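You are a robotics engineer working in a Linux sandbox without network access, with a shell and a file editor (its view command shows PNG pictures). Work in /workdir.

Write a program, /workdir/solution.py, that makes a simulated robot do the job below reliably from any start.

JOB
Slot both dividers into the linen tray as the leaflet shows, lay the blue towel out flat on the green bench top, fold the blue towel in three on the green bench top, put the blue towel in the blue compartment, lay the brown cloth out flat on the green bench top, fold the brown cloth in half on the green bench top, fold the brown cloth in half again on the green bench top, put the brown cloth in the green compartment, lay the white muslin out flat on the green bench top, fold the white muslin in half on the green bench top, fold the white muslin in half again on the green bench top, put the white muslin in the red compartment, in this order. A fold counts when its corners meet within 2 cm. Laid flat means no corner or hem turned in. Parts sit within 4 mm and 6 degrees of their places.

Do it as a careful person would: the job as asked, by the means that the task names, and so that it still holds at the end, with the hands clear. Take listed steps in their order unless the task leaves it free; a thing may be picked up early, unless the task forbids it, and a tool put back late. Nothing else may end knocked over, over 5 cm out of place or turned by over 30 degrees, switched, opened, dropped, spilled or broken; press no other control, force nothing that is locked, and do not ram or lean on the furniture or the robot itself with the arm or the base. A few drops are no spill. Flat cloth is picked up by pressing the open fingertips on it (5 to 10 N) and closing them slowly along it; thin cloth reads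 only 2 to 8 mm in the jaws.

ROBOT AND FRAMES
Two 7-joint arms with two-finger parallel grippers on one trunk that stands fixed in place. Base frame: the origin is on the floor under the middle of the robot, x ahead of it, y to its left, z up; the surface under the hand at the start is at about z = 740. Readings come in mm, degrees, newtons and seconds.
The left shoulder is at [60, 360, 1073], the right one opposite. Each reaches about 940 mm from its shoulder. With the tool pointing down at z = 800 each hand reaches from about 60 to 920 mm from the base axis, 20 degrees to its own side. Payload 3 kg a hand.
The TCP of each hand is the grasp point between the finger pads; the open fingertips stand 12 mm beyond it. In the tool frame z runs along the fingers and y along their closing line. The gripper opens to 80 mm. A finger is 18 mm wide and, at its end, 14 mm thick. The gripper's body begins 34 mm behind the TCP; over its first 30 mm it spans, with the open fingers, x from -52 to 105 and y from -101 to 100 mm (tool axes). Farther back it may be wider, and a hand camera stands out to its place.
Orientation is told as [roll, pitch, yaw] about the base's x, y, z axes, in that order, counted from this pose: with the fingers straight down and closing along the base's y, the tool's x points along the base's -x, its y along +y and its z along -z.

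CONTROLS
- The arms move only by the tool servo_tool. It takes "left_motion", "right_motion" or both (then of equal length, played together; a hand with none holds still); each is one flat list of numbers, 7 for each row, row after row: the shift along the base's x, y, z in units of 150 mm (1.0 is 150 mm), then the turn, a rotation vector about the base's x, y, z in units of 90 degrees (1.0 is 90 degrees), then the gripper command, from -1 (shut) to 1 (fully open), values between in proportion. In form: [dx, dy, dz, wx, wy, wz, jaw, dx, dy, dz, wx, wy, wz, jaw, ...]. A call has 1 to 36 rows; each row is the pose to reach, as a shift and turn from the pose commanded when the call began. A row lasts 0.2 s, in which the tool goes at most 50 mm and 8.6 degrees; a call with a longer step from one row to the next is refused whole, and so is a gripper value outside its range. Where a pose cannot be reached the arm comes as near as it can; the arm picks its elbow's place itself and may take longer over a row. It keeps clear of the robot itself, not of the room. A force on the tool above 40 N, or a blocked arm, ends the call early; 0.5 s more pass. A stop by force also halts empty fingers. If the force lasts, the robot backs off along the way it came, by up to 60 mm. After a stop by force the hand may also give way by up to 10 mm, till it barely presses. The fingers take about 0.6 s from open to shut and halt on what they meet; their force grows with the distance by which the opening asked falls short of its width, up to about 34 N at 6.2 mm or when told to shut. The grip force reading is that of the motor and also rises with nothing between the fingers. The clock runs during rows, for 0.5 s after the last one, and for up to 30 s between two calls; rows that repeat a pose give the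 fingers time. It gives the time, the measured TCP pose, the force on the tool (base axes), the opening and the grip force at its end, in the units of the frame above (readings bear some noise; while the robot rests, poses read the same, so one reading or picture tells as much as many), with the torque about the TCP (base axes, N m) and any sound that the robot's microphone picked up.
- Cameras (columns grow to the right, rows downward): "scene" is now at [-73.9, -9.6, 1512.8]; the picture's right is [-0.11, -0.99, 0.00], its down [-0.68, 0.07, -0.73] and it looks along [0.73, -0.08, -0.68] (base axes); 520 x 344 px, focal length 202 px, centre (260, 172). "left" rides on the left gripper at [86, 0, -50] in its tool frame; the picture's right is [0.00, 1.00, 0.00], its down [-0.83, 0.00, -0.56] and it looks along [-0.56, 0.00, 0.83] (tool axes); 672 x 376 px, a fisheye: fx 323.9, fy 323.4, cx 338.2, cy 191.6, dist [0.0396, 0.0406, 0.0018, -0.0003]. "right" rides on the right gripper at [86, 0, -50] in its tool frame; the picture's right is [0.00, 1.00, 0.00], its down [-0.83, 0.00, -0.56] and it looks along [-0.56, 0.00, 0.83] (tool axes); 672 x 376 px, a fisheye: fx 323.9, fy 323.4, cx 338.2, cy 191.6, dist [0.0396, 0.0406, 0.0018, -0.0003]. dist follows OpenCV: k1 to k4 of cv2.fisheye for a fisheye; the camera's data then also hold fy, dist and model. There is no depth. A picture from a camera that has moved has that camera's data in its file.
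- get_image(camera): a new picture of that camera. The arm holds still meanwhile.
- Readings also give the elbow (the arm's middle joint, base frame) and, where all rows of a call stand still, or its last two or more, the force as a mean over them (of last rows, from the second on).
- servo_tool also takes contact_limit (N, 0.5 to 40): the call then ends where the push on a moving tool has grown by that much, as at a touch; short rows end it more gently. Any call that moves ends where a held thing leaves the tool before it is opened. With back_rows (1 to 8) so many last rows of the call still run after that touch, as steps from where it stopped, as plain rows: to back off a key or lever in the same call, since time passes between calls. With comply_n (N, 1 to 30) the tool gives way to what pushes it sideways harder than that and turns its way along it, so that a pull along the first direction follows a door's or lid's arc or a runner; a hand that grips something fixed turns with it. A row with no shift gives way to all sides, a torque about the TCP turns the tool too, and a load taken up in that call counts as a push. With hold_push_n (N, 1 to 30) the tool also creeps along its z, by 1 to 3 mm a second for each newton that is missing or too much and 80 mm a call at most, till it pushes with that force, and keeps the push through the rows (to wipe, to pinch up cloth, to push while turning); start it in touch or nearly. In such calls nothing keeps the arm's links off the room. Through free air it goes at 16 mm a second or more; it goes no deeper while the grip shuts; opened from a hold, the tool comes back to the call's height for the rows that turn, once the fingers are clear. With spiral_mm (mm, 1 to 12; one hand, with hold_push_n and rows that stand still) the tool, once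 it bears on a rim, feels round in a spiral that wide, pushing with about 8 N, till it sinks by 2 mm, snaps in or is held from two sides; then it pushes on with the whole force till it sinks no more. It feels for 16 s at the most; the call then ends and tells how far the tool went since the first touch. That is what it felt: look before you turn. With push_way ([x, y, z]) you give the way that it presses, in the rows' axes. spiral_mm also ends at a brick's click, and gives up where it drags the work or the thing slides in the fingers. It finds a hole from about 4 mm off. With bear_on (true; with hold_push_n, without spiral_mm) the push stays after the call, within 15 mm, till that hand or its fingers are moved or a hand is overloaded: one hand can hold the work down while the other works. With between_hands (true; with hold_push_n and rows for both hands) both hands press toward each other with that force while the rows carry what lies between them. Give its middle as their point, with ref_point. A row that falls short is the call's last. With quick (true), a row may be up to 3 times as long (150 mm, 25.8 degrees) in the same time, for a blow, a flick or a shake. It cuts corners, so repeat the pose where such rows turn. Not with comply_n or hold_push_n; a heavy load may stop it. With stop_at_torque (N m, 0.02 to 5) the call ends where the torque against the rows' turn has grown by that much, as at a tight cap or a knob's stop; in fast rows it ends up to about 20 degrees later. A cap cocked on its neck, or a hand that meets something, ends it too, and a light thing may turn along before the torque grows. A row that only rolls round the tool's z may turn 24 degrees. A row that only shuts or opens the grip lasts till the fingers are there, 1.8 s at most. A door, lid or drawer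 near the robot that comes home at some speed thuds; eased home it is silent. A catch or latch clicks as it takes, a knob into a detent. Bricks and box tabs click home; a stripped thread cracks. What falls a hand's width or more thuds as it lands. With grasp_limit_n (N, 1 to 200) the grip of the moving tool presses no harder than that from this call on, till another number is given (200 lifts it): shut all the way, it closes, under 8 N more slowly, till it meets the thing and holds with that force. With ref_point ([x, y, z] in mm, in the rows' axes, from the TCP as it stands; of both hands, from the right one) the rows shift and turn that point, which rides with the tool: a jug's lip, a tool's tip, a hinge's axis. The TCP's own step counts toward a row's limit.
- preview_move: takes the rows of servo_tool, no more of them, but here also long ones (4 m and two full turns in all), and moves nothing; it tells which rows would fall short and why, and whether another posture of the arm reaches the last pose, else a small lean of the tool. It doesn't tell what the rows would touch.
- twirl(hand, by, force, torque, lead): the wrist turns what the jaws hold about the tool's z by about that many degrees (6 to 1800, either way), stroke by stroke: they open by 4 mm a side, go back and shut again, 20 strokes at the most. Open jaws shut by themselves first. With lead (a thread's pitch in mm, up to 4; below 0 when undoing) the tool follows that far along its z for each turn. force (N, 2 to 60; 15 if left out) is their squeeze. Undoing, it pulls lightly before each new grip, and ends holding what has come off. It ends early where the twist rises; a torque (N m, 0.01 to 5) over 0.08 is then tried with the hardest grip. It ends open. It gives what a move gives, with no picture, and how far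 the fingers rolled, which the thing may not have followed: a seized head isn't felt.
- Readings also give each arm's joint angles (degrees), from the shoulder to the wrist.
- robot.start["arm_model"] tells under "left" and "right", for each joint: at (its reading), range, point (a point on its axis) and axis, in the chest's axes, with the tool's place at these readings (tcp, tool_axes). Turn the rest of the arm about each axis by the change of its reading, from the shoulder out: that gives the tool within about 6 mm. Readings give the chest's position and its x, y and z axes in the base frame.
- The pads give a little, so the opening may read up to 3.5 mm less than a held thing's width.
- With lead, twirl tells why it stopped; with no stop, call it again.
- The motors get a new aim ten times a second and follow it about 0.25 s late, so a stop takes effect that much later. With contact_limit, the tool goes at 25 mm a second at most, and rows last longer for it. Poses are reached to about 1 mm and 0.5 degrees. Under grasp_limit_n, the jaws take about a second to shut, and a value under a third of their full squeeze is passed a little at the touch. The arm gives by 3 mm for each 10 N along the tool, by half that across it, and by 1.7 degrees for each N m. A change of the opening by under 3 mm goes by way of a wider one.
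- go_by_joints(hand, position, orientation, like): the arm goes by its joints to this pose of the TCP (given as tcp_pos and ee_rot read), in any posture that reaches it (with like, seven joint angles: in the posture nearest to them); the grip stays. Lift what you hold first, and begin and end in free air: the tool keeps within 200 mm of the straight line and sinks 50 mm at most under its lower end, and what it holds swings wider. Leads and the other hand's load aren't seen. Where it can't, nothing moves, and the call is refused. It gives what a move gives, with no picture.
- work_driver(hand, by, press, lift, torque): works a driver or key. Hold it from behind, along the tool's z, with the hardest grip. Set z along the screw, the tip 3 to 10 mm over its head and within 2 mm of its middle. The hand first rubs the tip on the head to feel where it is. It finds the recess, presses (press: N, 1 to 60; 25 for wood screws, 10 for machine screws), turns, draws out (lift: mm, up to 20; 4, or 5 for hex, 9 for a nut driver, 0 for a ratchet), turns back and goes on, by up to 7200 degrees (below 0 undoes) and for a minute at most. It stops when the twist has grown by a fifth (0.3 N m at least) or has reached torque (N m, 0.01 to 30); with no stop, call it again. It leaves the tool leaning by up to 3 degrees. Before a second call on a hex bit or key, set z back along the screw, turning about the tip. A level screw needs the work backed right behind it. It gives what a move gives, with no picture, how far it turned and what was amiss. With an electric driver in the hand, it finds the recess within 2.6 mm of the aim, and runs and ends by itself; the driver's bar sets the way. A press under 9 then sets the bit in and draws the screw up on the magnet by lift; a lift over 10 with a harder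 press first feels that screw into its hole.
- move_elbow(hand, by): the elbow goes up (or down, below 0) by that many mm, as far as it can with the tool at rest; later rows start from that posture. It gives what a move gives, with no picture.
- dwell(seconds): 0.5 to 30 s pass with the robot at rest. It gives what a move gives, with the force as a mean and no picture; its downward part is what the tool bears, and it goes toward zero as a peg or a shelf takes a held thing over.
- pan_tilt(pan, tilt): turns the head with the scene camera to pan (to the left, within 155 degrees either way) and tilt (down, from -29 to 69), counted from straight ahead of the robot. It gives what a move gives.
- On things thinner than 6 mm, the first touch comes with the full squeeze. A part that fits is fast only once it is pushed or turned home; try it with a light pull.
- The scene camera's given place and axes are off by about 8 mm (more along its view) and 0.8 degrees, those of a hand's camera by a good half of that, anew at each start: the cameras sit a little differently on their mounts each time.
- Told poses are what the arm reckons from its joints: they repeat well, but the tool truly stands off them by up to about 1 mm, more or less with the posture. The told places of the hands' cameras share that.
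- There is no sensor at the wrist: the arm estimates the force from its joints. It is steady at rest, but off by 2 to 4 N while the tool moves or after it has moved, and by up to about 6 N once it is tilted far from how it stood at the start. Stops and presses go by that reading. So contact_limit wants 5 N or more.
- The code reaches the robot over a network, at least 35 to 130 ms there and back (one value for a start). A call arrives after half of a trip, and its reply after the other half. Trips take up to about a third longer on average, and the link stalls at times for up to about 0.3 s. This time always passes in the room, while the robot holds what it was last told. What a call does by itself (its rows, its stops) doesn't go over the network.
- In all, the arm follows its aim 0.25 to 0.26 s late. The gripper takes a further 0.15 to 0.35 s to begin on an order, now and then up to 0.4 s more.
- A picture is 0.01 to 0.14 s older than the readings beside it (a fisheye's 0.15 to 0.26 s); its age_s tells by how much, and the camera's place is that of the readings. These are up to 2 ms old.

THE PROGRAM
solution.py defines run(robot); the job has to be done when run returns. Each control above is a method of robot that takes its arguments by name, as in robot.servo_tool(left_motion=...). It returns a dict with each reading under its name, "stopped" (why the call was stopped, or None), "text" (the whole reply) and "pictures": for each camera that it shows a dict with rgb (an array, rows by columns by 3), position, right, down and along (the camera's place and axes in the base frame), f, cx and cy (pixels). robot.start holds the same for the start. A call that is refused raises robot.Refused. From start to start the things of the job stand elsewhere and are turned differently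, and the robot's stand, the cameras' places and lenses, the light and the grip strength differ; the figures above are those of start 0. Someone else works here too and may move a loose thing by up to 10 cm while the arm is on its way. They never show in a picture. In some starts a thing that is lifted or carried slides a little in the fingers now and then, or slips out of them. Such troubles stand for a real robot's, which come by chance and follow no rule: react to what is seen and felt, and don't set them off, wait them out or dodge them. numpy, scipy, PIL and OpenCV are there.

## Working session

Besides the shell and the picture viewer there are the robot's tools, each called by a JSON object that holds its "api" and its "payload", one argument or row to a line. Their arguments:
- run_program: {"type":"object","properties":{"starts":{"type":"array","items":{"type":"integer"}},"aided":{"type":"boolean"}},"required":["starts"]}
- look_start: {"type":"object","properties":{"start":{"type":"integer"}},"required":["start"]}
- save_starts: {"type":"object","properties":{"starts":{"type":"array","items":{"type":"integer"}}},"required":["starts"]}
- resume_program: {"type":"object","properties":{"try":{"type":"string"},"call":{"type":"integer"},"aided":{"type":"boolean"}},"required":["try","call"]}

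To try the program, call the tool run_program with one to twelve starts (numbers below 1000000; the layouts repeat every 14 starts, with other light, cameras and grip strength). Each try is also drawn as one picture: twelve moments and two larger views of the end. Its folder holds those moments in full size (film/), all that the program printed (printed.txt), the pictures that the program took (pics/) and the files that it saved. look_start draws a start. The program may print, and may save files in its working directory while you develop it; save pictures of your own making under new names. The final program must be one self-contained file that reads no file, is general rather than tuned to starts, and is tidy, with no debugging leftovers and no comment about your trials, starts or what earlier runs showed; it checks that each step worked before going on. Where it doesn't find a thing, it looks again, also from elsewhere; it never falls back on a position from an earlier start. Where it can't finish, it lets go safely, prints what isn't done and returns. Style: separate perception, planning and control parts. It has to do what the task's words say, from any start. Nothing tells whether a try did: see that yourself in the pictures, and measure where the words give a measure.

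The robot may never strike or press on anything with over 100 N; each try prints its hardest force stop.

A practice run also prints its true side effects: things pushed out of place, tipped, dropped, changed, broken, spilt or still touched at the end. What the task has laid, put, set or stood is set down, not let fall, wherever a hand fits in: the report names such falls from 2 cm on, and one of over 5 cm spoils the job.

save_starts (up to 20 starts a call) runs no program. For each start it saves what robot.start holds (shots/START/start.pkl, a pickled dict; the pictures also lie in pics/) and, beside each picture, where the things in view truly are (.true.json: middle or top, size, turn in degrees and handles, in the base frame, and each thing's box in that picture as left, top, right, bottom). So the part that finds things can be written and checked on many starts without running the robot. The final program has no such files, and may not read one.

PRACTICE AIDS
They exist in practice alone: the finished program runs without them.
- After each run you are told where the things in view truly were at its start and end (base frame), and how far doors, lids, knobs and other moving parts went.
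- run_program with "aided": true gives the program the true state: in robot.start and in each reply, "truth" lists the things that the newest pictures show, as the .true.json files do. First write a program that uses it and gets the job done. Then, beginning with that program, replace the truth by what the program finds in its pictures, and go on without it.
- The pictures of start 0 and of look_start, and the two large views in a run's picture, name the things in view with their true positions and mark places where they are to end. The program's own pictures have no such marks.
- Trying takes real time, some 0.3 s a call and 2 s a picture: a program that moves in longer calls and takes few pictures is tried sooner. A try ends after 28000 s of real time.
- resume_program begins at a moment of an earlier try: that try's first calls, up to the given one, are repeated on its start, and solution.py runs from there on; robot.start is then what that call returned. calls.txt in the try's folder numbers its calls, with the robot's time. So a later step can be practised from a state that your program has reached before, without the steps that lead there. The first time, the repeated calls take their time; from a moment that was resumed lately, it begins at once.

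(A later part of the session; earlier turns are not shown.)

```bash
cd /workdir; cat dev/p4a_arms.py dev/p5a_job.py
```

```text
# ----------------------------------------------------------------------------------------------
# Control
# ----------------------------------------------------------------------------------------------

# Paces, as the most mm and degrees in one row
FAST, BRISK, STEADY, GENTLE = (90.0, 16.0), (46.0, 8.0), (35.0, 8.0), (24.0, 8.0)
SLOW, CREEP, FEED = (12.0, 5.4), (3.0, 1.2), (1.4, 1.0)
ROWS_PER_CALL = 36


class Setback(Exception):
    """A try at a step went wrong; the step may be tried again."""


class GiveUp(Exception):
    """A step cannot be done."""


class Arms:
    """Moves the hands, and keeps their poses and readings."""

    def __init__(self, robot):
        self.robot = robot
        self.pose = {hand: Pose(np.zeros(3), 70.0, opening=min(robot.start[f"{hand}_grip_width"],
                                                               FULLY_OPEN)) for hand in HANDS}
        self._read(robot.start, self.pose)

    def _read(self, reply, asked):
        self.readings = reply
        for hand, pose in {**self.pose, **asked}.items():
            turn = Rotation.from_euler("xyz", reply[f"{hand}_ee_rot"], degrees=True).as_matrix()
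            self.pose[hand] = Pose.from_axes(reply[f"{hand}_tcp_pos"], turn @ FINGERS_DOWN,
                                             pose.yaw, pose.opening)

    def width(self, hand):
        return self.readings[f"{hand}_grip_width"]

    def squeeze(self, hand):
        return self.readings[f"{hand}_finger_force"]

    def _rows(self, paths, pace, settle):
        """The paths cut into rows: an array of rows by hands by pose vectors."""
        last, rows = np.array([self.pose[hand].vector for hand in paths]), []
        for poses in zip(*paths.values()):
            goal = np.array([pose.vector for pose in poses])
            last[:, 6] = goal[:, 6]
            change = goal - last
            shift = np.linalg.norm(change[:, :3], axis=1).max()
            turn = np.linalg.norm(change[:, 3:6], axis=1).max() * 1.02
            count = max(int(np.ceil(max(shift / pace[0], turn / pace[1]))), 1)
            rows += [last + change * (i + 1) / count for i in range(count)]
            last = goal
        return np.array(rows + [last] * settle)

    def _motion(self, hand, vectors):
        start, numbers = self.pose[hand], []
        for pose in map(Pose.from_vector, vectors):
            turn = Rotation.from_matrix(pose.axes @ start.axes.T).as_rotvec(degrees=True)
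            numbers += [*(pose.position - start.position) / 150, *turn / 90,
                        np.clip(2 * pose.opening / FULLY_OPEN - 1, -1, 1)]
        return [float(n) for n in numbers]

    def follow(self, paths, pace=BRISK, settle=0, **options):
        """Lead hands through their lists of poses together. Gives why they stopped, or None."""
        rows = self._rows(paths, pace, settle)
        if pace is FAST:
            options["quick"] = True
        while len(rows):
            turned = np.abs(rows[:, :, 3] - [self.pose[hand].yaw for hand in paths]).max(axis=1)
            count = min([ROWS_PER_CALL, len(rows), *np.flatnonzero(turned > 160)[:1] + 1])
            part, rows = rows[:count], rows[count:]
            motions = {f"{hand}_motion": self._motion(hand, part[:, i]) for i, hand in enumerate(paths)}
            try:
                reply = self.robot.servo_tool(**motions, **options)
            except self.robot.Refused as refusal:
                return f"a move was refused: {refusal}"
            self._read(reply, {hand: Pose.from_vector(part[-1, i]) for i, hand in enumerate(paths)})
            if reply["stopped"]:
                return reply["stopped"]
            if len(rows) and any(dist(self.pose[hand].vector[:6], part[-1, i, :6]) > 15
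                                 for i, hand in enumerate(paths)):
                return "a hand fell short on its way"
        return None

    def go(self, paths, pace=BRISK, settle=0):
        """Like follow, for moves that should meet nothing and arrive."""
        stopped = self.follow(paths, pace, settle)
        if stopped:
            raise Setback(stopped)
        for hand, path in paths.items():
            if dist(self.pose[hand].position, path[-1].position) > 12:
                raise Setback(f"the {hand} hand fell short")

    def can_follow(self, paths):
        rows = self._rows(paths, (400.0, 60.0), 0)[:ROWS_PER_CALL]
        motions = {f"{hand}_motion": self._motion(hand, rows[:, i]) for i, hand in enumerate(paths)}
        text = self.robot.preview_move(**motions)["text"]
        if "fall short" in text: log("preview", text[:200].replace("\n", " "))  # DEV
        return "fall short" not in text

    def set_openings(self, openings):
        """Work the fingers where the hands stand; `openings` gives each hand's successive widths."""
        return self.follow({hand: [self.pose[hand].but(opening=w) for w in widths]
                            for hand, widths in openings.items()})

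    def shut(self, hands):
        """Shut the fingers hard. Where they stall, easing off a little frees them."""
        self.set_openings({hand: [0.0] for hand in hands})
        for _ in range(2):
            weak = [hand for hand in hands if self.squeeze(hand) < 19 and self.width(hand) > 0.5]
            if weak:
                self.set_openings({hand: [self.width(hand) + 1.5, 0.0] for hand in weak})

    def travel(self, goals, height=BENCH_Z + 150):
        """Take empty hands to their goals, going no lower than `height` between them."""
        self.go(together(route(dict(self.pose), {**self.pose, **goals}, height)), FAST, settle=2)

    def let_go(self):
        """Open the hands where they are and raise them."""
        low = {hand: pose for hand, pose in self.pose.items() if pose.position[2] < BENCH_Z + 140}
        self.follow({hand: [pose.shifted(up=3).but(opening=max(pose.opening, 40.0))] * 2
                     for hand, pose in self.pose.items()})
        if low:
            self.follow({hand: [self.pose[hand].at_z(BENCH_Z + 150)] for hand in low})

    def withdraw(self):
        """Let go, and take both hands clear of the bench."""
        self.let_go()
        goals = {hand: waiting_pose(hand) for hand in HANDS}
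        self.follow(together(route(dict(self.pose), goals, BENCH_Z + 150)), FAST)


class Eyes:
    """Takes the hand cameras' pictures."""

    def __init__(self, robot, arms):
        self.robot, self.arms = robot, arms
        self.cameras = {hand: Camera() for hand in HANDS}

    def view(self, hand):
        picture = self.robot.get_image(camera=hand)["pictures"][hand]
        return View(picture, self.cameras[hand], self.arms.width(hand))

    def views_from(self, poses):
        self.arms.travel({hand: drawn_into_reach(hand, pose) for hand, pose in poses.items()})
        return {hand: self.view(hand) for hand in poses}


# ----------------------------------------------------------------------------------------------
# The job
# ----------------------------------------------------------------------------------------------

class Workplace:
    """The robot, and where the bench and the tray stand."""

    def __init__(self, robot):
        self.arms = Arms(robot)
        self.eyes = Eyes(robot, self.arms)
        self.tray = self.bench = self.clear_spot = None

    def survey(self):
        """Find the bench and the tray, and learn how the cameras sit on the hands."""
        for x, aside, tilt in ((600, 0, 20), (520, 120, 28), (600, -120, 20)):
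            first = self.eyes.views_from({"left": camera_pose((x, 200 + aside, 1200), 0, tilt),
                                          "right": camera_pose((x, -400 - aside, 1200), 0, tilt)})
            for hand, view in first.items():
                self.eyes.cameras[hand].learn_cast(view)
            tray, bench = spot_tray(first["right"]), spot_bench(first["left"])
            if tray and bench:
                break
        else:
            raise GiveUp("the tray or the bench is not to be seen")
        views = list(first.values())
        for poses in survey_poses(tray, bench):
            views += self.eyes.views_from(poses).values()
        self.tray, self.bench, error = calibrate(views, list(self.eyes.cameras.values()), tray, bench)
        log("survey", self.tray, self.bench, error, [c.mount for c in self.eyes.cameras.values()])  # DEV
        __import__("pickle").dump((self.tray.__dict__, self.bench.__dict__, {h: c.__dict__ for h, c in self.eyes.cameras.items()}), open("cal.pkl", "wb"))  # DEV
        if error > 1.0:
            raise Setback("the views of the tray do not agree")
        self.arms.travel({"left": waiting_pose("left")})

    def view_from(self, pose):
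        return self.eyes.views_from({"right": pose})["right"]

    def look_at_tray(self, pose):
        """Bring the tray's frame up to date, and give the view."""
        view = self.view_from(pose)
        tray = fit_frame(self.tray, lambda frame, search: match_tray(view, frame, search), 60)
        if tray is None:
            wide = self.view_from(camera_pose(at_height(self.tray.origin, BENCH_Z + 430), 180.0, 5.0))
            self.tray = find_tray(wide) or self.tray
            view = self.view_from(pose)
            tray = fit_frame(self.tray, lambda frame, search: match_tray(view, frame, search), 30)
        self.tray = tray or self.tray
        log("tray", self.tray, truth("linen tray"))  # DEV
        return view

    def look_at_compartment(self, cloth):
        return self.look_at_tray(pose_above(self.tray.world((0, cloth.place[1] * 0.6)), 300, DIVIDERS[0]))


def persist(step, tries, recover):
    """Run a step till it meets no setback; the last try's setback is passed on."""
    for _ in range(tries - 1):
        try:
            return step()
        except Setback as setback:
            log("SETBACK", setback)  # DEV
            recover()
    return step()


class DividerWork:
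    """Takes one divider from the bench and slots it into the tray."""

    def __init__(self, place, divider):
        self.place, self.arms, self.divider = place, place.arms, divider
        self.handled, self.heights = False, itertools.cycle((240, 275))

    def run(self):
        persist(self.try_once, 6, self.arms.let_go)

    def is_seated(self):
        place = self.place
        return sits_in_slots(place.look_at_tray(pose_beside(place.tray)), self.divider, place.tray)

    def try_once(self):
        place, divider = self.place, self.divider
        if self.handled and self.is_seated():
            return
        rough = self.search()
        place.look_at_tray(pose_above(place.tray.world(divider.place), 240, divider))
        view = place.view_from(pose_above(rough.origin, next(self.heights), divider))
        frame = find_divider(view, divider, place.tray, place.bench)
        log("fine", frame, truth(self.divider.name))  # DEV
        if frame is None:
            raise Setback(f"the {divider.name} is no longer where it was")
        place.clear_spot = place.clear_spot or frame
        self.handled = True
        self.insert(frame, self.take(frame))
        if not self.is_seated():
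            raise Setback(f"the {divider.name} does not sit in its slots")
        log("SEATED", truth(divider.name))  # DEV

    def search(self):
        place = self.place
        for local in ((30 + self.divider.turn, 300), (100, 500), (-50, 330), (100, 700)):
            view = place.view_from(pose_above(place.tray.world(local), 380, self.divider))
            rough = spot_divider([view], self.divider, place.tray, place.bench)
            log("rough", rough)  # DEV
            if rough:
                return rough
        raise Setback(f"the {self.divider.name} is not to be seen standing on the bench")

    def take(self, frame):
        grasp = divider_grasp(self.divider, frame)
        if grasp is None:
            raise GiveUp(f"the {self.divider.name} is out of reach")
        above = grasp.but(position=grasp.position - 50 * grasp.axes[:, 2])
        self.arms.travel({"right": above}, BENCH_Z + 100)
        if self.arms.follow({"right": [grasp]}, GENTLE, settle=1, contact_limit=15):
            raise Setback(f"the fingers came down on something beside the {self.divider.name}")
        self.arms.shut(["right"])
        if not 6 < self.arms.width("right") < 13:
            raise Setback(f"the fingers missed the {self.divider.name}")
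        return grasp.but(opening=0.0)

    def insert(self, frame, grasp):
        arms, tray = self.arms, self.place.tray
        seat = divider_seat(self.divider, frame, grasp, tray)
        over, *entering = insertion_path(self.divider, seat, tray)
        lifted = grasp.but(position=grasp.position - 20 * grasp.axes[:, 2]).at_z(over.position[2])
        arms.go({"right": [lifted, over]}, settle=1)
        arms.follow({"right": entering}, CREEP, settle=1, contact_limit=14)
        log("entered", arms.pose["right"].position - entering[-1].position)  # DEV
        arms.follow({"right": [entering[-1].at_z(seat.position[2] - 8)]}, SLOW, contact_limit=8)
        log("sunk", arms.pose["right"].position - seat.position)  # DEV
        if arms.pose["right"].position[2] > seat.position[2] + 4:
            self.put_back(over.position[2] + 10, grasp.position[2])
            raise Setback(f"the {self.divider.name} did not find its slots")
        arms.set_openings({"right": [36.0]})
        arms.go({"right": [arms.pose["right"].shifted(up=60)]})

    def put_back(self, clear, standing):
        """Stand the divider where the long one stood; pressing it down also levels it."""
        arms, spot = self.arms, self.place.clear_spot
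        yaw = jaw_yaw("right", spot.origin, spot.yaw, arms.pose["right"].yaw)
        back = drawn_into_reach("right", Pose(at_height(spot.origin, standing), yaw, opening=0.0))
        arms.go({"right": [arms.pose["right"].at_z(clear), back.at_z(clear), back.shifted(up=28)]})
        arms.follow({"right": [back.shifted(up=-6)]}, SLOW, contact_limit=18)
```

```bash
cd /workdir; cat dev/p2c_cloth.py dev/p2d_panel.py dev/p3b_cloth.py
```

```text
@dataclass(eq=False)
class Tip:
    """A place where a cloth's outline juts out. It may be a corner, or the end of a fold."""
    xy: np.ndarray
    index: int
    inward: np.ndarray
    edges: dict
    angle: float
    bluntness: float
    runs: tuple
    mottle: float
    parallax: float

    @property
    def chance(self):
        """How likely this is an own corner: those are square or keen, crisp, even and low."""
        return logistic(np.interp(self.angle, (42, 60, 88, 110, 150), (5.0, 3.2, 2.5, 0.7, -1.2))
                        - 0.4 * min(self.bluntness, 6) - 0.8 * np.log(12 * self.mottle + 0.25)
                        - 0.55 * np.log1p(self.parallax))


def colour_share(view, points, colour):
    """How fully each point shows the cloth's colour rather than the bench's or another cloth's."""
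    rgb, shown = view.sample(points)
    rgb = cv2.GaussianBlur(rgb, (0, 0), 0.7)
    tints, own = view.tint(rgb), np.array(TINT[colour])
    share = np.clip(tints @ own / (own @ own), 0.0, 1.0)
    rivals = np.min([np.linalg.norm(tints - TINT[other], axis=-1) * (1.6 if other == "white" else 1.0)
                     for other in CLOTH_COLOURS if other != colour], axis=0)
    mine = np.linalg.norm(tints - share[..., None] * own, axis=-1)
    share[rivals < mine * (1.6 if colour == "white" else 1.0)] = 0.0
    return share, shown, rgb.sum(axis=-1)


class Outline:
    """What a cloth covers of a level surface, as far as all views agree on it."""
    STEP = 2.0

    def __init__(self, grid, mask, shares, brightness):
        self.grid, self.mask, self.shares, self.brightness = grid, mask, shares, brightness
        self.area = mask.sum() * grid.step ** 2
        self.middle = grid.xy[mask].mean(axis=0)
        self.depth = ndimage.distance_transform_edt(mask) * grid.step
        self.rim = self._trace_rim()

    @classmethod
    def find(cls, views, colour, grid, allowed, z=BENCH_Z + 1):
        shares, shown, brightness = zip(*(colour_share(v, grid.points(z), colour) for v in views))
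        shares = [np.where(seen, share, 1.0) for share, seen in zip(shares, shown)]
        covered = (np.min(shares, axis=0) > 0.45) & np.any(shown, axis=0) & allowed
        cores = blobs(opened(covered, 7), 3000 / grid.step ** 2)
        if not cores:
            return None
        mask = ndimage.binary_dilation(cores[0], iterations=8, mask=opened(covered, 2) | cores[0])
        mask = ndimage.binary_fill_holes(mask)
        middle = at_height(grid.xy[mask].mean(axis=0), z)
        nearest = np.argmin([dist(view.position, middle) for view in views])
        return cls(grid, mask, shares, brightness[nearest])

    def _trace_rim(self):
        """Evenly spaced points round the cloth, anticlockwise."""
        fine = cv2.resize(self.mask.astype(np.float32), None, fx=3, fy=3, interpolation=cv2.INTER_LINEAR)
        contours = cv2.findContours((fine > 0.4).astype(np.uint8), cv2.RETR_EXTERNAL,
                                    cv2.CHAIN_APPROX_NONE)[0]
        cells = max(contours, key=len)[:, 0, ::-1].astype(float)
        points = self.grid.first + ndimage.gaussian_filter1d(cells - 1, 2.5, axis=0,
                                                             mode="wrap") * self.grid.step / 3
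        closed = np.vstack([points, points[:1]])
        along = np.append(0.0, np.cumsum(np.linalg.norm(np.diff(closed, axis=0), axis=1)))
        steps = np.arange(0.0, along[-1] - self.STEP / 2, self.STEP)
        return np.stack([np.interp(steps, along, closed[:, k]) for k in (0, 1)], axis=1)

    def stretch(self, index, first, last):
        """The rim's points from `first` to `last` mm on from a point of it."""
        way = 1 if last >= first else -1
        offsets = np.arange(round(first / self.STEP), round(last / self.STEP) + way, way)
        return self.rim[(index + offsets) % len(self.rim)]

    def straight_run(self, index, way, tolerance=2.5):
        """How far the rim runs straight on from a point."""
        length = 16.0
        while length < 420:
            points = self.stretch(index, 6 * way, (length + 6) * way)
            if np.abs((points - points[0]) @ left_of(unit(points[-1] - points[0]))).max() > tolerance:
                break
            length += 6
        return length

    def tips(self):
        ahead, behind = (np.roll(self.rim, k, axis=0) - self.rim for k in (-9, 9))
        turn = 180 - np.degrees(np.arctan2(ahead[:, 0] * behind[:, 1] - ahead[:, 1] * behind[:, 0],
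                                           np.sum(ahead * behind, axis=1))) % 360
        peaks = (turn == ndimage.maximum_filter1d(turn, 19, mode="wrap")) & (turn > 28)
        return [self._tip(index) for index in np.flatnonzero(peaks)]

    def _tip(self, index):
        (a, u), (b, v) = (fit_line(self.stretch(index, 6 * way, 30 * way)) for way in (1, -1))
        inward = unit(left_of(u) - left_of(v)) if u @ v < 0 else unit(u + v)
        xy = self.rim[index]
        bluntness = (abs((xy - a) @ left_of(u)) + abs((xy - b) @ left_of(v))) / 2
        near = np.linalg.norm(self.grid.xy - xy, axis=-1) < 45
        inside = self.brightness[near & (self.depth > 4.5)]
        mottle = inside.std() / inside.mean() if len(inside) > 5 else 1.0
        disputed = near & (np.ptp(self.shares, axis=0) > 0.5)
        return Tip(xy, index, inward, {1: u, -1: v}, float(np.degrees(np.arccos(np.clip(u @ v, -1, 1)))), bluntness,
                   (self.straight_run(index, 1), self.straight_run(index, -1)), mottle,
                   disputed.sum() * self.grid.step ** 2 / 90)

    def foothold(self, way):
        """A spot well inside the cloth: near its edge toward `way`, or its middle if that is zero."""
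        spots = self.grid.xy[self.depth >= min(30.0 if any(way) else 55.0, self.depth.max() - 2)] - self.middle
        merit = spots @ way - 0.8 * np.abs(spots @ left_of(way)) - 0.1 * np.linalg.norm(spots, axis=1)
        return self.middle + spots[np.argmax(merit)]

    def box(self):
        """The smallest rectangle round the cloth: its frame, x along the longer side, and its size."""
        middle, size, turn = cv2.minAreaRect(self.rim.astype(np.float32))
        turn += 90.0 if size[1] > size[0] else 0.0
        return Frame(np.array(middle), wrap(turn, 180.0)), np.array(sorted(size, reverse=True))


def sight_limit(colour):
    """How near a cloth can be seen, in the bench's frame: a brown one is lost on the wooden rim."""
    return 2.0 if colour == "brown" else 4.0 - BENCH_RIM


def find_cloth(views, colour, tray, bench):
    """The outline of a cloth that lies on the bench, or None."""
    grid = Grid(500, 1000, -500, 560, 2.0)
    on_bench = bench.local(grid.xy)
    allowed = ((on_bench[..., 0] > sight_limit(colour)) & (on_bench[..., 1] < -2)
               & (np.abs(tray.local(grid.xy)).max(axis=-1) > TRAY_HALF + 4)
               & ((grid.xy[..., 0] < BACK_LIMIT + 10) | (on_bench[..., 1] > -300)))
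    return Outline.find(views, colour, grid, allowed)


def sturdy_line(points):
    """A point and the direction of the line that most of the points keep to."""
    fitted = cv2.fitLine(points.astype(np.float32), cv2.DIST_L1, 0, 0.01, 0.001).ravel().astype(float)
    return fitted[2:], fitted[:2]


def crossing(first, second):
    """Where two lines meet, each given by a point and a direction."""
    (a, u), (b, v) = first, second
    return a + u * ((b - a) @ left_of(v)) / (u @ left_of(v))


@dataclass(frozen=True, eq=False)
class Panel:
    """The four-sided figure that a cloth's outline comes nearest to.

    The corners run anticlockwise from the front hem's left end. `gaps` tells how far the outline
    stays from each of them, `waviness` how far it strays from the sides between them.
    """
    corners: np.ndarray
    gaps: np.ndarray
    waviness: float

    @classmethod
    def fit(cls, outline):
        frame, size = outline.box()
        corners = frame.world(np.array([(-1, 1), (-1, -1), (1, -1), (1, 1)]) * size / 2)
        for _ in range(2):
            sides = list(zip(corners, np.roll(corners, -1, axis=0)))
            off = np.array([np.abs((outline.rim - a) @ left_of(unit(b - a))) for a, b in sides])
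            lines, strays = [], []
            for k, (a, b) in enumerate(sides):
                along = (outline.rim - a) @ unit(b - a)
                points = outline.rim[(off.argmin(axis=0) == k) & (along > 16) & (along < dist(a, b) - 16)]
                points = points if len(points) > 10 else np.array([a, b])
                line = sturdy_line(points)
                lines.append(line if abs(line[1] @ unit(b - a)) > 0.9 else (a, unit(b - a)))
                strays.append(np.abs((points - lines[-1][0]) @ left_of(lines[-1][1])).max())
            corners = np.array([crossing(lines[k - 1], lines[k]) for k in range(4)], float)
        gaps = np.linalg.norm(outline.rim - corners[:, None], axis=2).min(axis=1)
        return cls(corners, gaps, max(strays)).facing(0.0)

    @property
    def middle(self):
        return self.corners.mean(axis=0)

    @property
    def yaw(self):
        """The bearing from the front hem's middle to the back hem's."""
        return bearing(self.corners[2:].mean(axis=0) - self.corners[:2].mean(axis=0))

    @property
    def sides(self):
        return np.linalg.norm(np.roll(self.corners, -1, axis=0) - self.corners, axis=1)

    @property
    def size(self):
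        """The depth from the front hem, and the width along it."""
        return np.array([self.sides[1::2].mean(), self.sides[::2].mean()])

    @property
    def frame(self):
        return Frame(self.middle, self.yaw)

    def rolled(self, by):
        return replace(self, corners=np.roll(self.corners, by, axis=0), gaps=np.roll(self.gaps, by))

    def facing(self, yaw):
        """The same panel, with that hem as its front which brings its yaw nearest to this one."""
        return min(map(self.rolled, range(4)), key=lambda panel: abs(wrap(panel.yaw - yaw)))

    def lengthwise(self, yaw):
        """Like facing, but with a short hem as the front."""
        ends = [panel for panel in map(self.rolled, range(4)) if panel.size[0] >= panel.size[1]]
        return min(ends, key=lambda panel: abs(wrap(panel.yaw - yaw)))

    def lacks(self, size):
        """By how much each side falls short of a whole cloth's."""
        return np.tile(size if self.size[1] > self.size[0] else size[::-1], 2) - self.sides

    def front_doubt(self, size):
        """How many mm of the cloth may be turned in along the front hem."""
        hem = unit(self.corners[1] - self.corners[0])
        skew = min(abs(unit(back - front) @ hem) for front, back in zip(self.corners, self.corners[[3, 2]]))
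        return max(self.lacks(size)[1::2].max() + 60 * skew, 1.1 * self.gaps[:2].max())

    def completed(self, depth):
        """This panel, whose front is hidden, with its sides drawn out to that depth."""
        front = [back + depth * unit(front - back) for front, back in zip(self.corners, self.corners[[3, 2]])]
        return replace(self, corners=np.vstack([front, self.corners[2:]]))


def find_back_corner(view, colour, expected, side):
    """A point of a cloth's far edge and one of its side, near the left (1) or right (-1) far corner.

    They are seen while the cloth's front is held up. None if they are not near the expected corner.
    """
    grid = Grid(expected[0] - 70, expected[0] + 50, expected[1] - 100, expected[1] + 100, 1.5)
    share, shown, _ = colour_share(view, grid.points(BENCH_Z + 1), colour)
    parts = blobs(opened((share > 0.45) & shown, 3), 800)
    if not parts:
        return None
    ahead, outward = np.moveaxis((grid.xy - expected) * [1.0, side], -1, 0)
    ends, widths = np.where(parts[0], ahead, -99).max(axis=0), np.where(parts[0], outward, -199).max(axis=1)
    inset = np.percentile(widths, 80) - outward[0]
    columns = (inset > 22) & (inset < 78)
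    end = np.median(ends[columns]) if columns.any() else 99.0
    rows = (ahead[:, 0] > end - 45) & (ahead[:, 0] < end - 12)
    if abs(end) > 44 or abs(np.median(widths[rows])) > 45:
        return None
    return (expected + [end, side * outward[0, columns].mean()],
            expected + [ahead[rows, 0].mean(), side * np.median(widths[rows])])


def find_back_corners(views, colour, expected):
    """The left and the right end of a cloth's far edge, each from its own view; or None."""
    left, right = (find_back_corner(view, colour, corner, side) for view, corner, side in zip(views, expected, (1, -1)))
    if left is None or right is None:
        return None
    edge = left[0], unit(left[0] - right[0])
    corners = np.array([crossing(edge, (point, left_of(edge[1]))) for _, point in (left, right)])
    return corners if abs(dist(*corners) - dist(*expected)) < 30 else None


def overview_poses(middle_y=0.0):
    return {hand: camera_pose((660, middle_y + 150 * SIDE[hand], 1220), 0.0, 18.0) for hand in HANDS}


def waiting_pose(hand):
    """Where a hand keeps out of the other's way."""
    return camera_pose((500, 540 * SIDE[hand], 1200), 0.0, 18.0)


def fingertip_depth(pose):
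    """How far the lowest edge of the fingertips lies below the TCP."""
    lean = np.radians(np.linalg.norm(pose.lean))
    return FINGERTIP * np.cos(lean) + 9.0 * np.sin(lean)


def pinch_options(hand, xy, yaw, opening, play=0, floor=BENCH_Z):
    """(Awkwardness, pose) for the ways to set both fingertips on a spot, closing across `yaw`.

    The closing line may be turned by `play` degrees. For far spots the hand leans across it.
    """
    options = []
    for turn in np.arange(-play, play + 1, 15.0):
        for usable in jaw_yaws(hand, xy, yaw + turn):
            ahead = heading(usable) * np.sign(heading(usable) @ (xy - SHOULDER[hand][:2]))
            upright = Pose(at_height(xy, floor + FINGERTIP), usable, opening=opening)
            pose = leant_to_reach(hand, upright, ahead, most=40.0, margin=2.0)
            if pose:
                pose = pose.at_z(floor + fingertip_depth(pose))
                if underside(pose)[:, 2].min() > floor + 6:
                    options.append((np.linalg.norm(pose.lean) / 25 + abs(turn) / 45, pose))
    return options


def best_pinch(options, liked):
    """Of such options, the pose that is least awkward and needs least turning from `liked`."""
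    return min(options, key=lambda o: o[0] + abs(o[1].yaw - liked) / 900, default=(0, None))[1]


def reaching(hand, pose):
    """The pose with the lean that it needs, else moved toward the shoulder; clear of the bench."""
    pose = (leant_to_reach(hand, pose, most=45.0, margin=2.0)
            or drawn_into_reach(hand, pose.but(lean=42.0 * unit(pose.xy - SHOULDER[hand][:2]))))
    return pose.shifted(up=max(BENCH_Z + 7 - underside(pose)[:, 2].min(), 0.0))


@dataclass(frozen=True, eq=False)
class Span:
    """Two hands with a cloth between them. `turn` is the left hand's bearing from the right."""
    middle: np.ndarray
    turn: float
    gap: float
    yaws: np.ndarray

    @classmethod
    def of(cls, poses):
        left, right = poses["left"], poses["right"]
        return cls((left.position + right.position) / 2, 90.0 + wrap(bearing(left.xy - right.xy) - 90.0),
                   dist(left.xy, right.xy), np.array([left.yaw, right.yaw]))

    def but(self, **changes):
        return replace(self, **changes)

    def at(self, x, y, height):
        return self.but(middle=np.array([x, y, BENCH_Z + height]))

    def toward(self, other, share):
        return Span(*(a + share * (b - a) for a, b in zip(vars(self).values(), vars(other).values())))

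    def upright(self):
        half = np.append(heading(self.turn) * self.gap / 2, 0.0)
        return {hand: Pose(self.middle + SIDE[hand] * half, yaw, opening=0.0)
                for hand, yaw in zip(HANDS, self.yaws)}

    def poses(self):
        return {hand: reaching(hand, pose) for hand, pose in self.upright().items()}


def corner_pinches(hand, tip, way):
    """(Awkwardness, pose) for the ways to pinch up the hem that leaves a tip one way round."""
    hem, angle = tip.edges[way], np.radians(np.clip(tip.angle, 50, 130))
    along = np.clip((18 + 20 * np.cos(angle)) / np.sin(angle), 8, 36)
    xy = tip.xy - 3.0 * tip.inward + along * hem + 20.0 * way * left_of(hem)
    return pinch_options(hand, xy, bearing(hem), 44.0, play=45)


@dataclass(frozen=True, eq=False)
class HemGrip:
    """A tip and a pinch for each hand. `side` is 1 if the cloth lies before them, else -1."""
    tips: dict
    pinches: dict
    side: float
    awkwardness: float

    @classmethod
    def plan(cls, pair, middle):
        """Plan for two tips of a cloth with this middle; None if the hands cannot take them."""
        tips = dict(zip(HANDS, sorted(pair, key=lambda tip: -tip.xy[1])))
        apart = tips["left"].xy - tips["right"].xy
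        turn = bearing(apart)
        if abs(turn - 90) > 50:
            return None
        side = 1.0 if (middle - tips["right"].xy) @ left_of(apart) > 0 else -1.0
        options = []
        for hand in HANDS:
            way, chord = -side * SIDE[hand], turn - 90.0 - 90.0 * SIDE[hand]
            outward = chord + wrap(bearing(tips[hand].edges[way]) - chord)
            options.append([(cost, pose) for cost, pose in corner_pinches(hand, tips[hand], way)
                            if abs(pose.yaw - outward) < 50])
        grips = [cls(tips, dict(zip(HANDS, (left, right))), side, a + b)
                 for (a, left), (b, right) in itertools.product(*options)]
        grips.sort(key=lambda grip: grip.awkwardness)
        return next((grip for grip in grips if clearance(grip.pinches) > 8
                     and Span.of(grip.pinches).gap > 115), None)


@dataclass(frozen=True, eq=False)
class Drag:
    """One hand's pinch at a tip, by which the cloth is hung up and drawn out sideways."""
    hand: str
    tip: Tip
    pinch: Pose

    @classmethod
    def plan(cls, tip):
        hand = "left" if tip.xy[1] > 0 else "right"
        pinch = best_pinch(corner_pinches(hand, tip, 1) + corner_pinches(hand, tip, -1), 0.0)
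        return pinch and cls(hand, tip, pinch)


@dataclass(frozen=True, eq=False)
class Shove:
    """A shift of a cloth, and a turn about its middle."""
    shift: np.ndarray
    turn: float

    @classmethod
    def offering(cls, pair, outline, middle_y, fairly_open):
        """The shove that brings two tips level before the hands; for an open cloth, to its front."""
        ends = np.array([tip.xy for tip in pair]) - outline.middle
        across = left_of(ends[1] - ends[0])
        turn = wrap(-bearing(-across * np.sign(across @ ends[0])), 360.0 if fairly_open else 180.0)
        turn = wrap(turn, 180.0) if abs(turn) > 140 else turn
        turn = turn if abs(turn) >= 20 else 0.0
        turned = Frame(np.zeros(2), turn)
        reach, front = turned.world(ends)[:, 0], turned.world(outline.rim - outline.middle)[:, 0].min()
        x = max(np.clip(715.0, 585 - reach.min(), 872 - reach.max()), (480 if fairly_open else 535) - front)
        return cls(np.array([x, middle_y]) - outline.middle, turn)

    @property
    def is_slight(self):
        return self.turn == 0 and np.linalg.norm(self.shift) < 25


def hem_chance(outline, tips, i, j, cloth):
    """How likely two tips are the ends of one hem.

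    A rim that runs straight between them for a hem's length speaks for it. It speaks against it
    if they are too far apart, or if a likely corner lies between them on both sides.
    """
    chances, first, last = [tip.chance for tip in tips], tips[i], tips[j]
    between = min(max(chances[i + 1:j], default=0), max(chances[:i] + chances[j + 1:], default=0))
    off = np.abs(np.roll(outline.rim - first.xy, -first.index, axis=0) @ left_of(unit(last.xy - first.xy)))
    stray = min(part.max() for part in np.split(off, [last.index - first.index]))
    apart = dist(first.xy, last.xy)
    misfit = min(abs(apart + 6 - side) for side in cloth.size)
    return logistic(np.log(chances[i] * chances[j]) + 1.8 * outline.area / np.prod(cloth.size) - 0.1
                    + 1.5 * np.exp(-(misfit / 14) ** 2 - (stray / 22) ** 2) - 0.25 * np.log1p(stray / 15)
                    - 2.8 * between - 0.16 * max(apart - cloth.size[0], 0.0))


def spreading_moves(outline, tips, cloth, tried, middle_y):
    """(Worth, move) for opening a cloth further, best first.

    `tried` lists where tips lie that have been taken in vain, singly or as a pair.
    """
    def freshness(chosen):
        return np.prod([0.25 if all(any(dist(tip.xy, xy) < 45 for tip in chosen) for xy in places) else 1.0
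                        for places in tried])

    fairly_open = outline.area > 0.62 * np.prod(cloth.size)
    moves = [((0.05 + 0.1 * tip.chance) * freshness([tip]), Drag.plan(tip)) for tip in tips]
    for i, j in itertools.combinations(range(len(tips)), 2):
        pair = tips[i], tips[j]
        worth = (hem_chance(outline, tips, i, j, cloth) + 0.06 * (pair[0].chance + pair[1].chance)) * freshness(pair)
        grip, shove = HemGrip.plan(pair, outline.middle), Shove.offering(pair, outline, middle_y, fairly_open)
        if grip:
            moves.append((worth * 0.96 ** grip.awkwardness * (0.93 if grip.side > 0 else 1.0), grip))
        if dist(pair[0].xy, pair[1].xy) > 160 and not shove.is_slight:
            moves.append((worth * (0.76 - abs(shove.turn) / 2000), shove))
    return sorted((move for move in moves if move[1] is not None), key=lambda move: -move[0])


def level_span(xy, height, gap):
    """A span along y whose fingers close across it, with the cameras on the outer sides."""
    return Span(at_height(xy, BENCH_Z + height), 90.0, gap, np.array([-90.0, 90.0]))


def levelling_path(pinches, middle_y):
    """From the pinches to a level span just above the bench; gives the steps and that span."""
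    start = Span.of(pinches)
    level = level_span(np.clip(start.middle[:2], (590, middle_y - 25), (770, middle_y + 60)), 48,
                       max(start.gap - 12, 135.0))
    clear = {hand: pose.shifted(up=25).but(opening=0.0) for hand, pose in pinches.items()}
    raised = start.at(*start.middle[:2], 48)
    return [clear] + [raised.toward(level, share).poses() for share in np.linspace(0.2, 1, 5)], level


def laying_path(ends, way, drop, run_up, pitch=0.0):
    """From where a cloth hangs free, brush its lower hem on the bench, and draw it out to `ends`.

    The hands come down last, leaning ahead by `pitch`, so that the leading hem is not dragged under.
    """
    marks = [(drop + run_up + 15, drop + 47, 0.0)]
    marks += [((drop + run_up) * share, 12 + max((drop - 12) * share ** 0.9, 42), min(1.5 - 1.5 * share, 1) * pitch)
              for share in np.linspace(1, 0, 7)]
    return [{hand: reaching(hand, end.shifted(-behind * way).at_z(BENCH_Z + height).but(lean=lean * way))
             for hand, end in ends.items()} for behind, height, lean in marks + [(0.0, 30.0, pitch)]]
```

```bash
cd /workdir; cat dev/p3c_fold.py dev/p4b_handling.py
```

```text
def slide_frames(outline, pivot, shift, turn):
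    """The frames that a cloth passes through as it slides and turns, clear of what stands behind it."""
    frames = []
    for share in np.linspace(0, 1, 7 if abs(turn) >= 20 else 2):
        frame = Frame(pivot + share * shift, share * turn)
        beyond = frame.world(outline.rim - pivot)[:, 0].max() - BACK_LIMIT
        frames.append(Frame(frame.origin - [max(beyond, 0.0) * (share > 0), 0.0], frame.yaw))
    return frames


def sliding_path(hand, spot, yaw, frames):
    """A hand's poses with its shut fingertips on a spot that rides with the frames; or None."""
    poses = [Pose(at_height(frame.world(spot), BENCH_Z + FINGERTIP), yaw + frame.yaw, opening=6.0) for frame in frames]
    far = leant_to_reach(hand, max(poses, key=lambda pose: dist(pose.xy, SHOULDER[hand][:2])), most=17.5, margin=4.0)
    if far is None or min(pose.xy[0] for pose in poses) < 552:
        return None
    return [pose.but(lean=far.lean).at_z(BENCH_Z + fingertip_depth(far)) for pose in poses]


def paired_paths(outline, pivot, frames, ahead=0.0):
    """The poses in which two hands, far apart on an open cloth, take it through frames; or None."""
    options = itertools.product((150, 135, 120, 105, 92), (0, -20, 20, -40, -60), (0, -20, 20), (0, -15, 15))
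    for radius, dx, dy, skew in sorted(options, key=lambda o: np.abs(o[1:]).sum() - o[0]):
        turn = 90.0 - frames[-1].yaw / 2 + skew
        spots = {hand: outline.middle + [ahead + dx, dy] + SIDE[hand] * radius * heading(turn) for hand in HANDS}
        if outline.grid.at(outline.depth, list(spots.values())).min() > 24:
            paths = {hand: sliding_path(hand, spot - pivot, turn - 90.0 - 90.0 * SIDE[hand], frames)
                     for hand, spot in spots.items()}
            if all(paths.values()):
                return paths
    return None


def twist_paths(outline, pivot, shift, turn):
    return paired_paths(outline, pivot, slide_frames(outline, pivot, shift, turn))


def ironing_paths(outline, out, back, turn):
    """Two hands' poses for sliding a cloth by `out`, over the bench's edge, and then to `back`.

    What is turned in falls open there, and the edge smooths it as it comes back.
    """
    frames = [Frame(outline.middle, 0.0)] + [Frame(outline.middle + shift, turn) for shift in (out, back)]
    return paired_paths(outline, outline.middle, frames, np.ptp(outline.rim[:, 0]) / 8)


def smoothing_path(corner, middle):
    """A hand and its poses for stroking a raised corner down with the shut fingers; or None."""
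    hand, outward = "left" if corner[1] > middle[1] else "right", unit(corner - middle)
    end = best_pinch(pinch_options(hand, corner - 14 * outward, bearing(outward), 0.0, play=90), 0.0)
    return end and (hand, end.shifted(-42 * outward), end)


def shove_paths(outline, pivot, shift, turn):
    """The poses through which one hand's open fingertips slide and turn a cloth; or None.

    To slide the cloth they bear near its leading edge, to turn it far they bear on its middle.
    """
    twisting, frames = abs(turn) >= 20, slide_frames(outline, pivot, shift, turn)
    ways = [heading(outline.box()[0].yaw + 90 * k) for k in range(4)]
    way = max(ways, key=lambda way: way @ shift)
    spot = outline.foothold(0 * way if twisting else way)
    for nearer in np.arange(0.0, 200.0, 20.0):
        if outline.grid.at(outline.depth, [spot - [nearer, 0.0]])[0] < 12:
            return None
        places = [frame.world(spot - [nearer, 0.0] - pivot) for frame in frames]
        options = []
        for hand, line in itertools.product(HANDS, (0.0, 90.0) if twisting else (0.0,)):
            far = max(places, key=lambda xy: dist(xy, SHOULDER[hand][:2]))
            low, high = yaw_range(hand, places[-1])
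            for cost, pose in pinch_options(hand, far, bearing(way) + line, 76.0):
                if low < pose.yaw + turn < high and cost < (0.01 if twisting else 1.2):
                    cost += abs(pose.yaw + turn / 2 + 30 * SIDE[hand]) / 400 - SIDE[hand] * far[1] / 500
                    options.append((cost, {hand: [pose.shifted(xy - far).but(yaw=pose.yaw + frame.yaw)
                                                  for xy, frame in zip(places, frames)]}))
        if options:
            return min(options, key=lambda option: option[0])[1]
    return None


# Taking a hem at the bench's edge: the hand's pitch, how far in the upper fingertip bears, and
# how far the lower one keeps from the edge
CLAMP_PITCH, BITE, EDGE_CLEARANCE = 55.0, 21.0, 2.5
STOW_INSET = 52.0


def hem_pose(hand, position, pitch, toe=0.0, opening=0.0):
    """A pose that points `pitch` ahead of straight down and closes in that same upright plane.

    The camera is on the outer side, and `toe` points the fingers toward the other hand.
    """
    sideways = Pose(np.zeros(3), -90.0 * SIDE[hand], (0.0, -SIDE[hand] * toe))
    return Pose.from_axes(position, rotation([0.0, -pitch, 0.0]) @ sideways.axes, sideways.yaw, opening)


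def hem_pose_in_reach(hand, position, least_pitch, toe=0.0):
    poses = [hem_pose(hand, position, pitch, toe) for pitch in np.arange(least_pitch, 92, 2.0)]
    return next((pose for pose in poses if in_reach(hand, pose, 2.0)), poses[0])


def edge_x(bench, y):
    """Where the bench's near edge is."""
    return bench.world([-BENCH_RIM, bench.local([bench.origin[0], y])[1]])[0]


def clamp_path(hand, bench, hem, top, toe):
    """The poses in which the fingers take a hem that lies at the bench's edge, without creasing it.

    The upper fingertip bears on the cloth and draws it over the edge, while the lower one rises
    before the edge. Gives the pose with the fingers just clear of the cloth, and the last one.
    """
    pitch = np.radians(CLAMP_PITCH)
    fingers, across = np.array([np.sin(pitch), 0, -np.cos(pitch)]), np.array([np.cos(pitch), 0, np.sin(pitch)])
    face = edge_x(bench, hem[1]) - EDGE_CLEARANCE

    def pose(x, slack):
        opening = (x - face) / across[0]
        position = np.array([x, hem[1], top]) - (FINGERTIP + 0.13 * toe) * fingers - opening / 2 * across
        return hem_pose(hand, position, CLAMP_PITCH, toe, min(opening + slack, FULLY_OPEN))

    return pose(np.clip(hem[0] + BITE, face + 6, face + 42), 8.0), pose(face, 0.0).shifted((-0.5, 0.0), up=1.0)


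def raising_path(hand, start, share, depth, toe):
    """The first half of the low arc on which a clamped hem is carried over that share of the depth.

    It ends where the camera sees the cloth's far edge.
    """
    marks = ((0.03, 28, 58), (0.12, 52, 42), (0.28, 70, 18), (0.48, 76, -4) if share == 1 else (0.6, 78, 14))
    return [hem_pose_in_reach(hand, at_height(start + [done * share * depth, 0.0], BENCH_Z + up), pitch, toe)
            for done, up, pitch in marks]


def lowering_path(hand, goal, toe):
    """The second half: it ends where the hem, once let go, falls on `goal`."""
    marks = ((70, 66, -20), (42, 52, -28), (28, 40, -28))
    return [hem_pose_in_reach(hand, at_height(goal - [short, 0.0], BENCH_Z + up), pitch, toe)
            for short, up, pitch in marks]


def stowing_paths(start, length, aside, tray, cloth, turn_over):
    """The right hand's ways to hang a folded cloth up by its front, to carry it past its
    compartment, and to draw it in over the far wall, so that its layers trail evenly.

    The cloth's middle is `aside` to the left of the fingers.
    """
    def pose(xy, z, pitch, yaw):
        poses = (Pose(at_height(xy - [back, 0.0], z), yaw, (steeper, 0.0), 0.0)
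                 for back in np.arange(0.0, 300.0, 5.0) for steeper in np.arange(pitch, 66.0, 2.5))
        return next(pose for pose in poses if in_reach("right", pose, 2.0))

    yaw = -90.0 if turn_over else 90.0
    wall = tray.world((TRAY_INNER_HALF if cloth.place[0] >= 0 else -DIVIDER_THICKNESS / 2, cloth.place[1]))
    room, top = 2 * dist(wall, tray.world(cloth.place)), TRAY_FLOOR_Z + DIVIDER_HEIGHT
    hanging, end = top + length + 26, min((room + length) / 2, room - 24)
    lift = [pose(start + [0.1 * length, 0], BENCH_Z + 0.5 * length, 45, 90.0),
            pose(start + [0.55 * length, 0], hanging, 5, 90.0)]
    marks = ((-12, hanging, 35), (-12, top + length - 32, 35), (0.25 * length, top + 0.72 * length - 22, 40),
             (0.55 * length, top + 0.36 * length - 10, 32), (0.85 * length, top + 6, 16), (end, top - 15, 5))
    lay = [pose(wall - short * heading(tray.yaw) - [0.0, aside * yaw / 90], z, pitch, yaw) for short, z, pitch in marks]
    return lift, [pose(np.array([680.0, lay[0].xy[1]]), hanging, 5, yaw), lay[0]], lay[1:]


class Handling:
    """The hands' moves on cloth."""

    def __init__(self, arms):
        self.arms = arms

    def hover(self, poses):
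        """Bring hands over their poses, and any other hand out of the way."""
        self.arms.travel({hand: poses[hand].shifted(up=65) if hand in poses else waiting_pose(hand)
                          for hand in HANDS}, BENCH_Z + 130)

    def press(self, poses, force, clear=5.0):
        """From above, set the fingertips on the cloth."""
        arms = self.arms
        arms.follow({hand: [pose.shifted(up=clear)] for hand, pose in poses.items()}, GENTLE)
        arms.follow({hand: [arms.pose[hand]] for hand in poses}, settle=round(clear / 2), hold_push_n=force,
                    push_way=[0, 0, -1])

    def shove(self, paths, clear):
        """Slide a cloth under the fingertips."""
        arms, starts = self.arms, {hand: path[0] for hand, path in paths.items()}
        self.hover(starts)
        self.press(starts, 6.0, clear)
        arms.follow({hand: [pose.at_z(arms.pose[hand].position[2]) for pose in path[1:]]
                     for hand, path in paths.items()}, SLOW, settle=1, hold_push_n=6.0, push_way=[0, 0, -1])
        arms.go({hand: [drawn_into_reach(hand, arms.pose[hand].shifted(up=60))] for hand in paths})

    def pinch(self, poses, middle, clear=6.0):
        """Pinch the cloth up; a hand that catches nothing tries again, nearer the cloth's middle."""
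        arms, empty = self.arms, dict(poses)
        self.hover(poses)
        for _ in range(3):
            self.press(empty, 7.0, clear)
            arms.shut(list(empty))
            log("pinch", {h: (arms.width(h), arms.pose[h].position, round(g.yaw), round(np.linalg.norm(g.lean))) for h, g in empty.items()})  # DEV
            empty = {hand: pose.shifted(10 * unit(middle - pose.xy)).but(opening=min(pose.opening + 14, 76))
                     for hand, pose in empty.items() if arms.width(hand) < 0.8}
            if not empty:
                return
            arms.go({hand: [arms.pose[hand].shifted(up=25), pose.shifted(up=30)]
                     for hand, pose in empty.items()}, GENTLE, settle=2)
        raise Setback("the fingers did not catch it")

    def release(self, hands, opening, away=(0.0, 0.0)):
        """Open the fingers, clear of the bench, and raise them."""
        arms = self.arms
        lowest = {hand: BENCH_Z + fingertip_depth(arms.pose[hand]) + 4 for hand in hands}
        arms.follow({hand: [arms.pose[hand].at_z(max(arms.pose[hand].position[2], z)).but(opening=opening)]
                     for hand, z in lowest.items()})
        arms.go({hand: [drawn_into_reach(hand, arms.pose[hand].shifted(away, up=up)) for up in (16, 70)]
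                 for hand in hands}, GENTLE)

    def stretch(self, span, most):
        """Part the hands till the cloth between them is taut. Gives the gap to carry it at."""
        self.arms.follow(together([span.but(gap=most).poses()]), SLOW, contact_limit=6)
        return Span.of(self.arms.pose).gap - 6

    def smooth(self, hand, start, end):
        """Stroke along just above the cloth, and press on it at the stroke's end."""
        arms = self.arms
        self.hover({hand: start})
        arms.go({hand: [start.shifted(up=5)]}, GENTLE)
        self.press({hand: end}, 7.0)
        arms.go({hand: [arms.pose[hand].shifted(up=60)]})

    def clamp(self, paths):
        """Take a hem at the bench's edge between the fingers. Gives whether all hands hold it."""
        arms = self.arms
        starts = {hand: start for hand, (start, _) in paths.items()}
        above = {hand: start.shifted((-12.0, 20.0 * SIDE[hand]), up=90) for hand, start in starts.items()}
        arms.travel({hand: above.get(hand, waiting_pose(hand)) for hand in HANDS})
        arms.go({hand: [start.shifted((-3.0, 0.0), up=14), start] for hand, start in starts.items()}, GENTLE, 1)
        arms.follow({hand: [start.but(opening=0.0)] for hand, start in starts.items()}, settle=1, grasp_limit_n=10)
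        arms.follow({hand: [end] for hand, (_, end) in paths.items()}, FEED)
        arms.follow({hand: [arms.pose[hand]] for hand in paths}, grasp_limit_n=200)
        arms.shut(list(paths))
        peek(arms, paths, "clamp")  # DEV
        if all(0.6 < arms.width(hand) < 16 for hand in paths):
            return True
        arms.set_openings({hand: [30.0] for hand in paths})
        arms.go({hand: [start.shifted((-25.0, 0.0), up=25), above[hand]] for hand, start in starts.items()})
        return False
```

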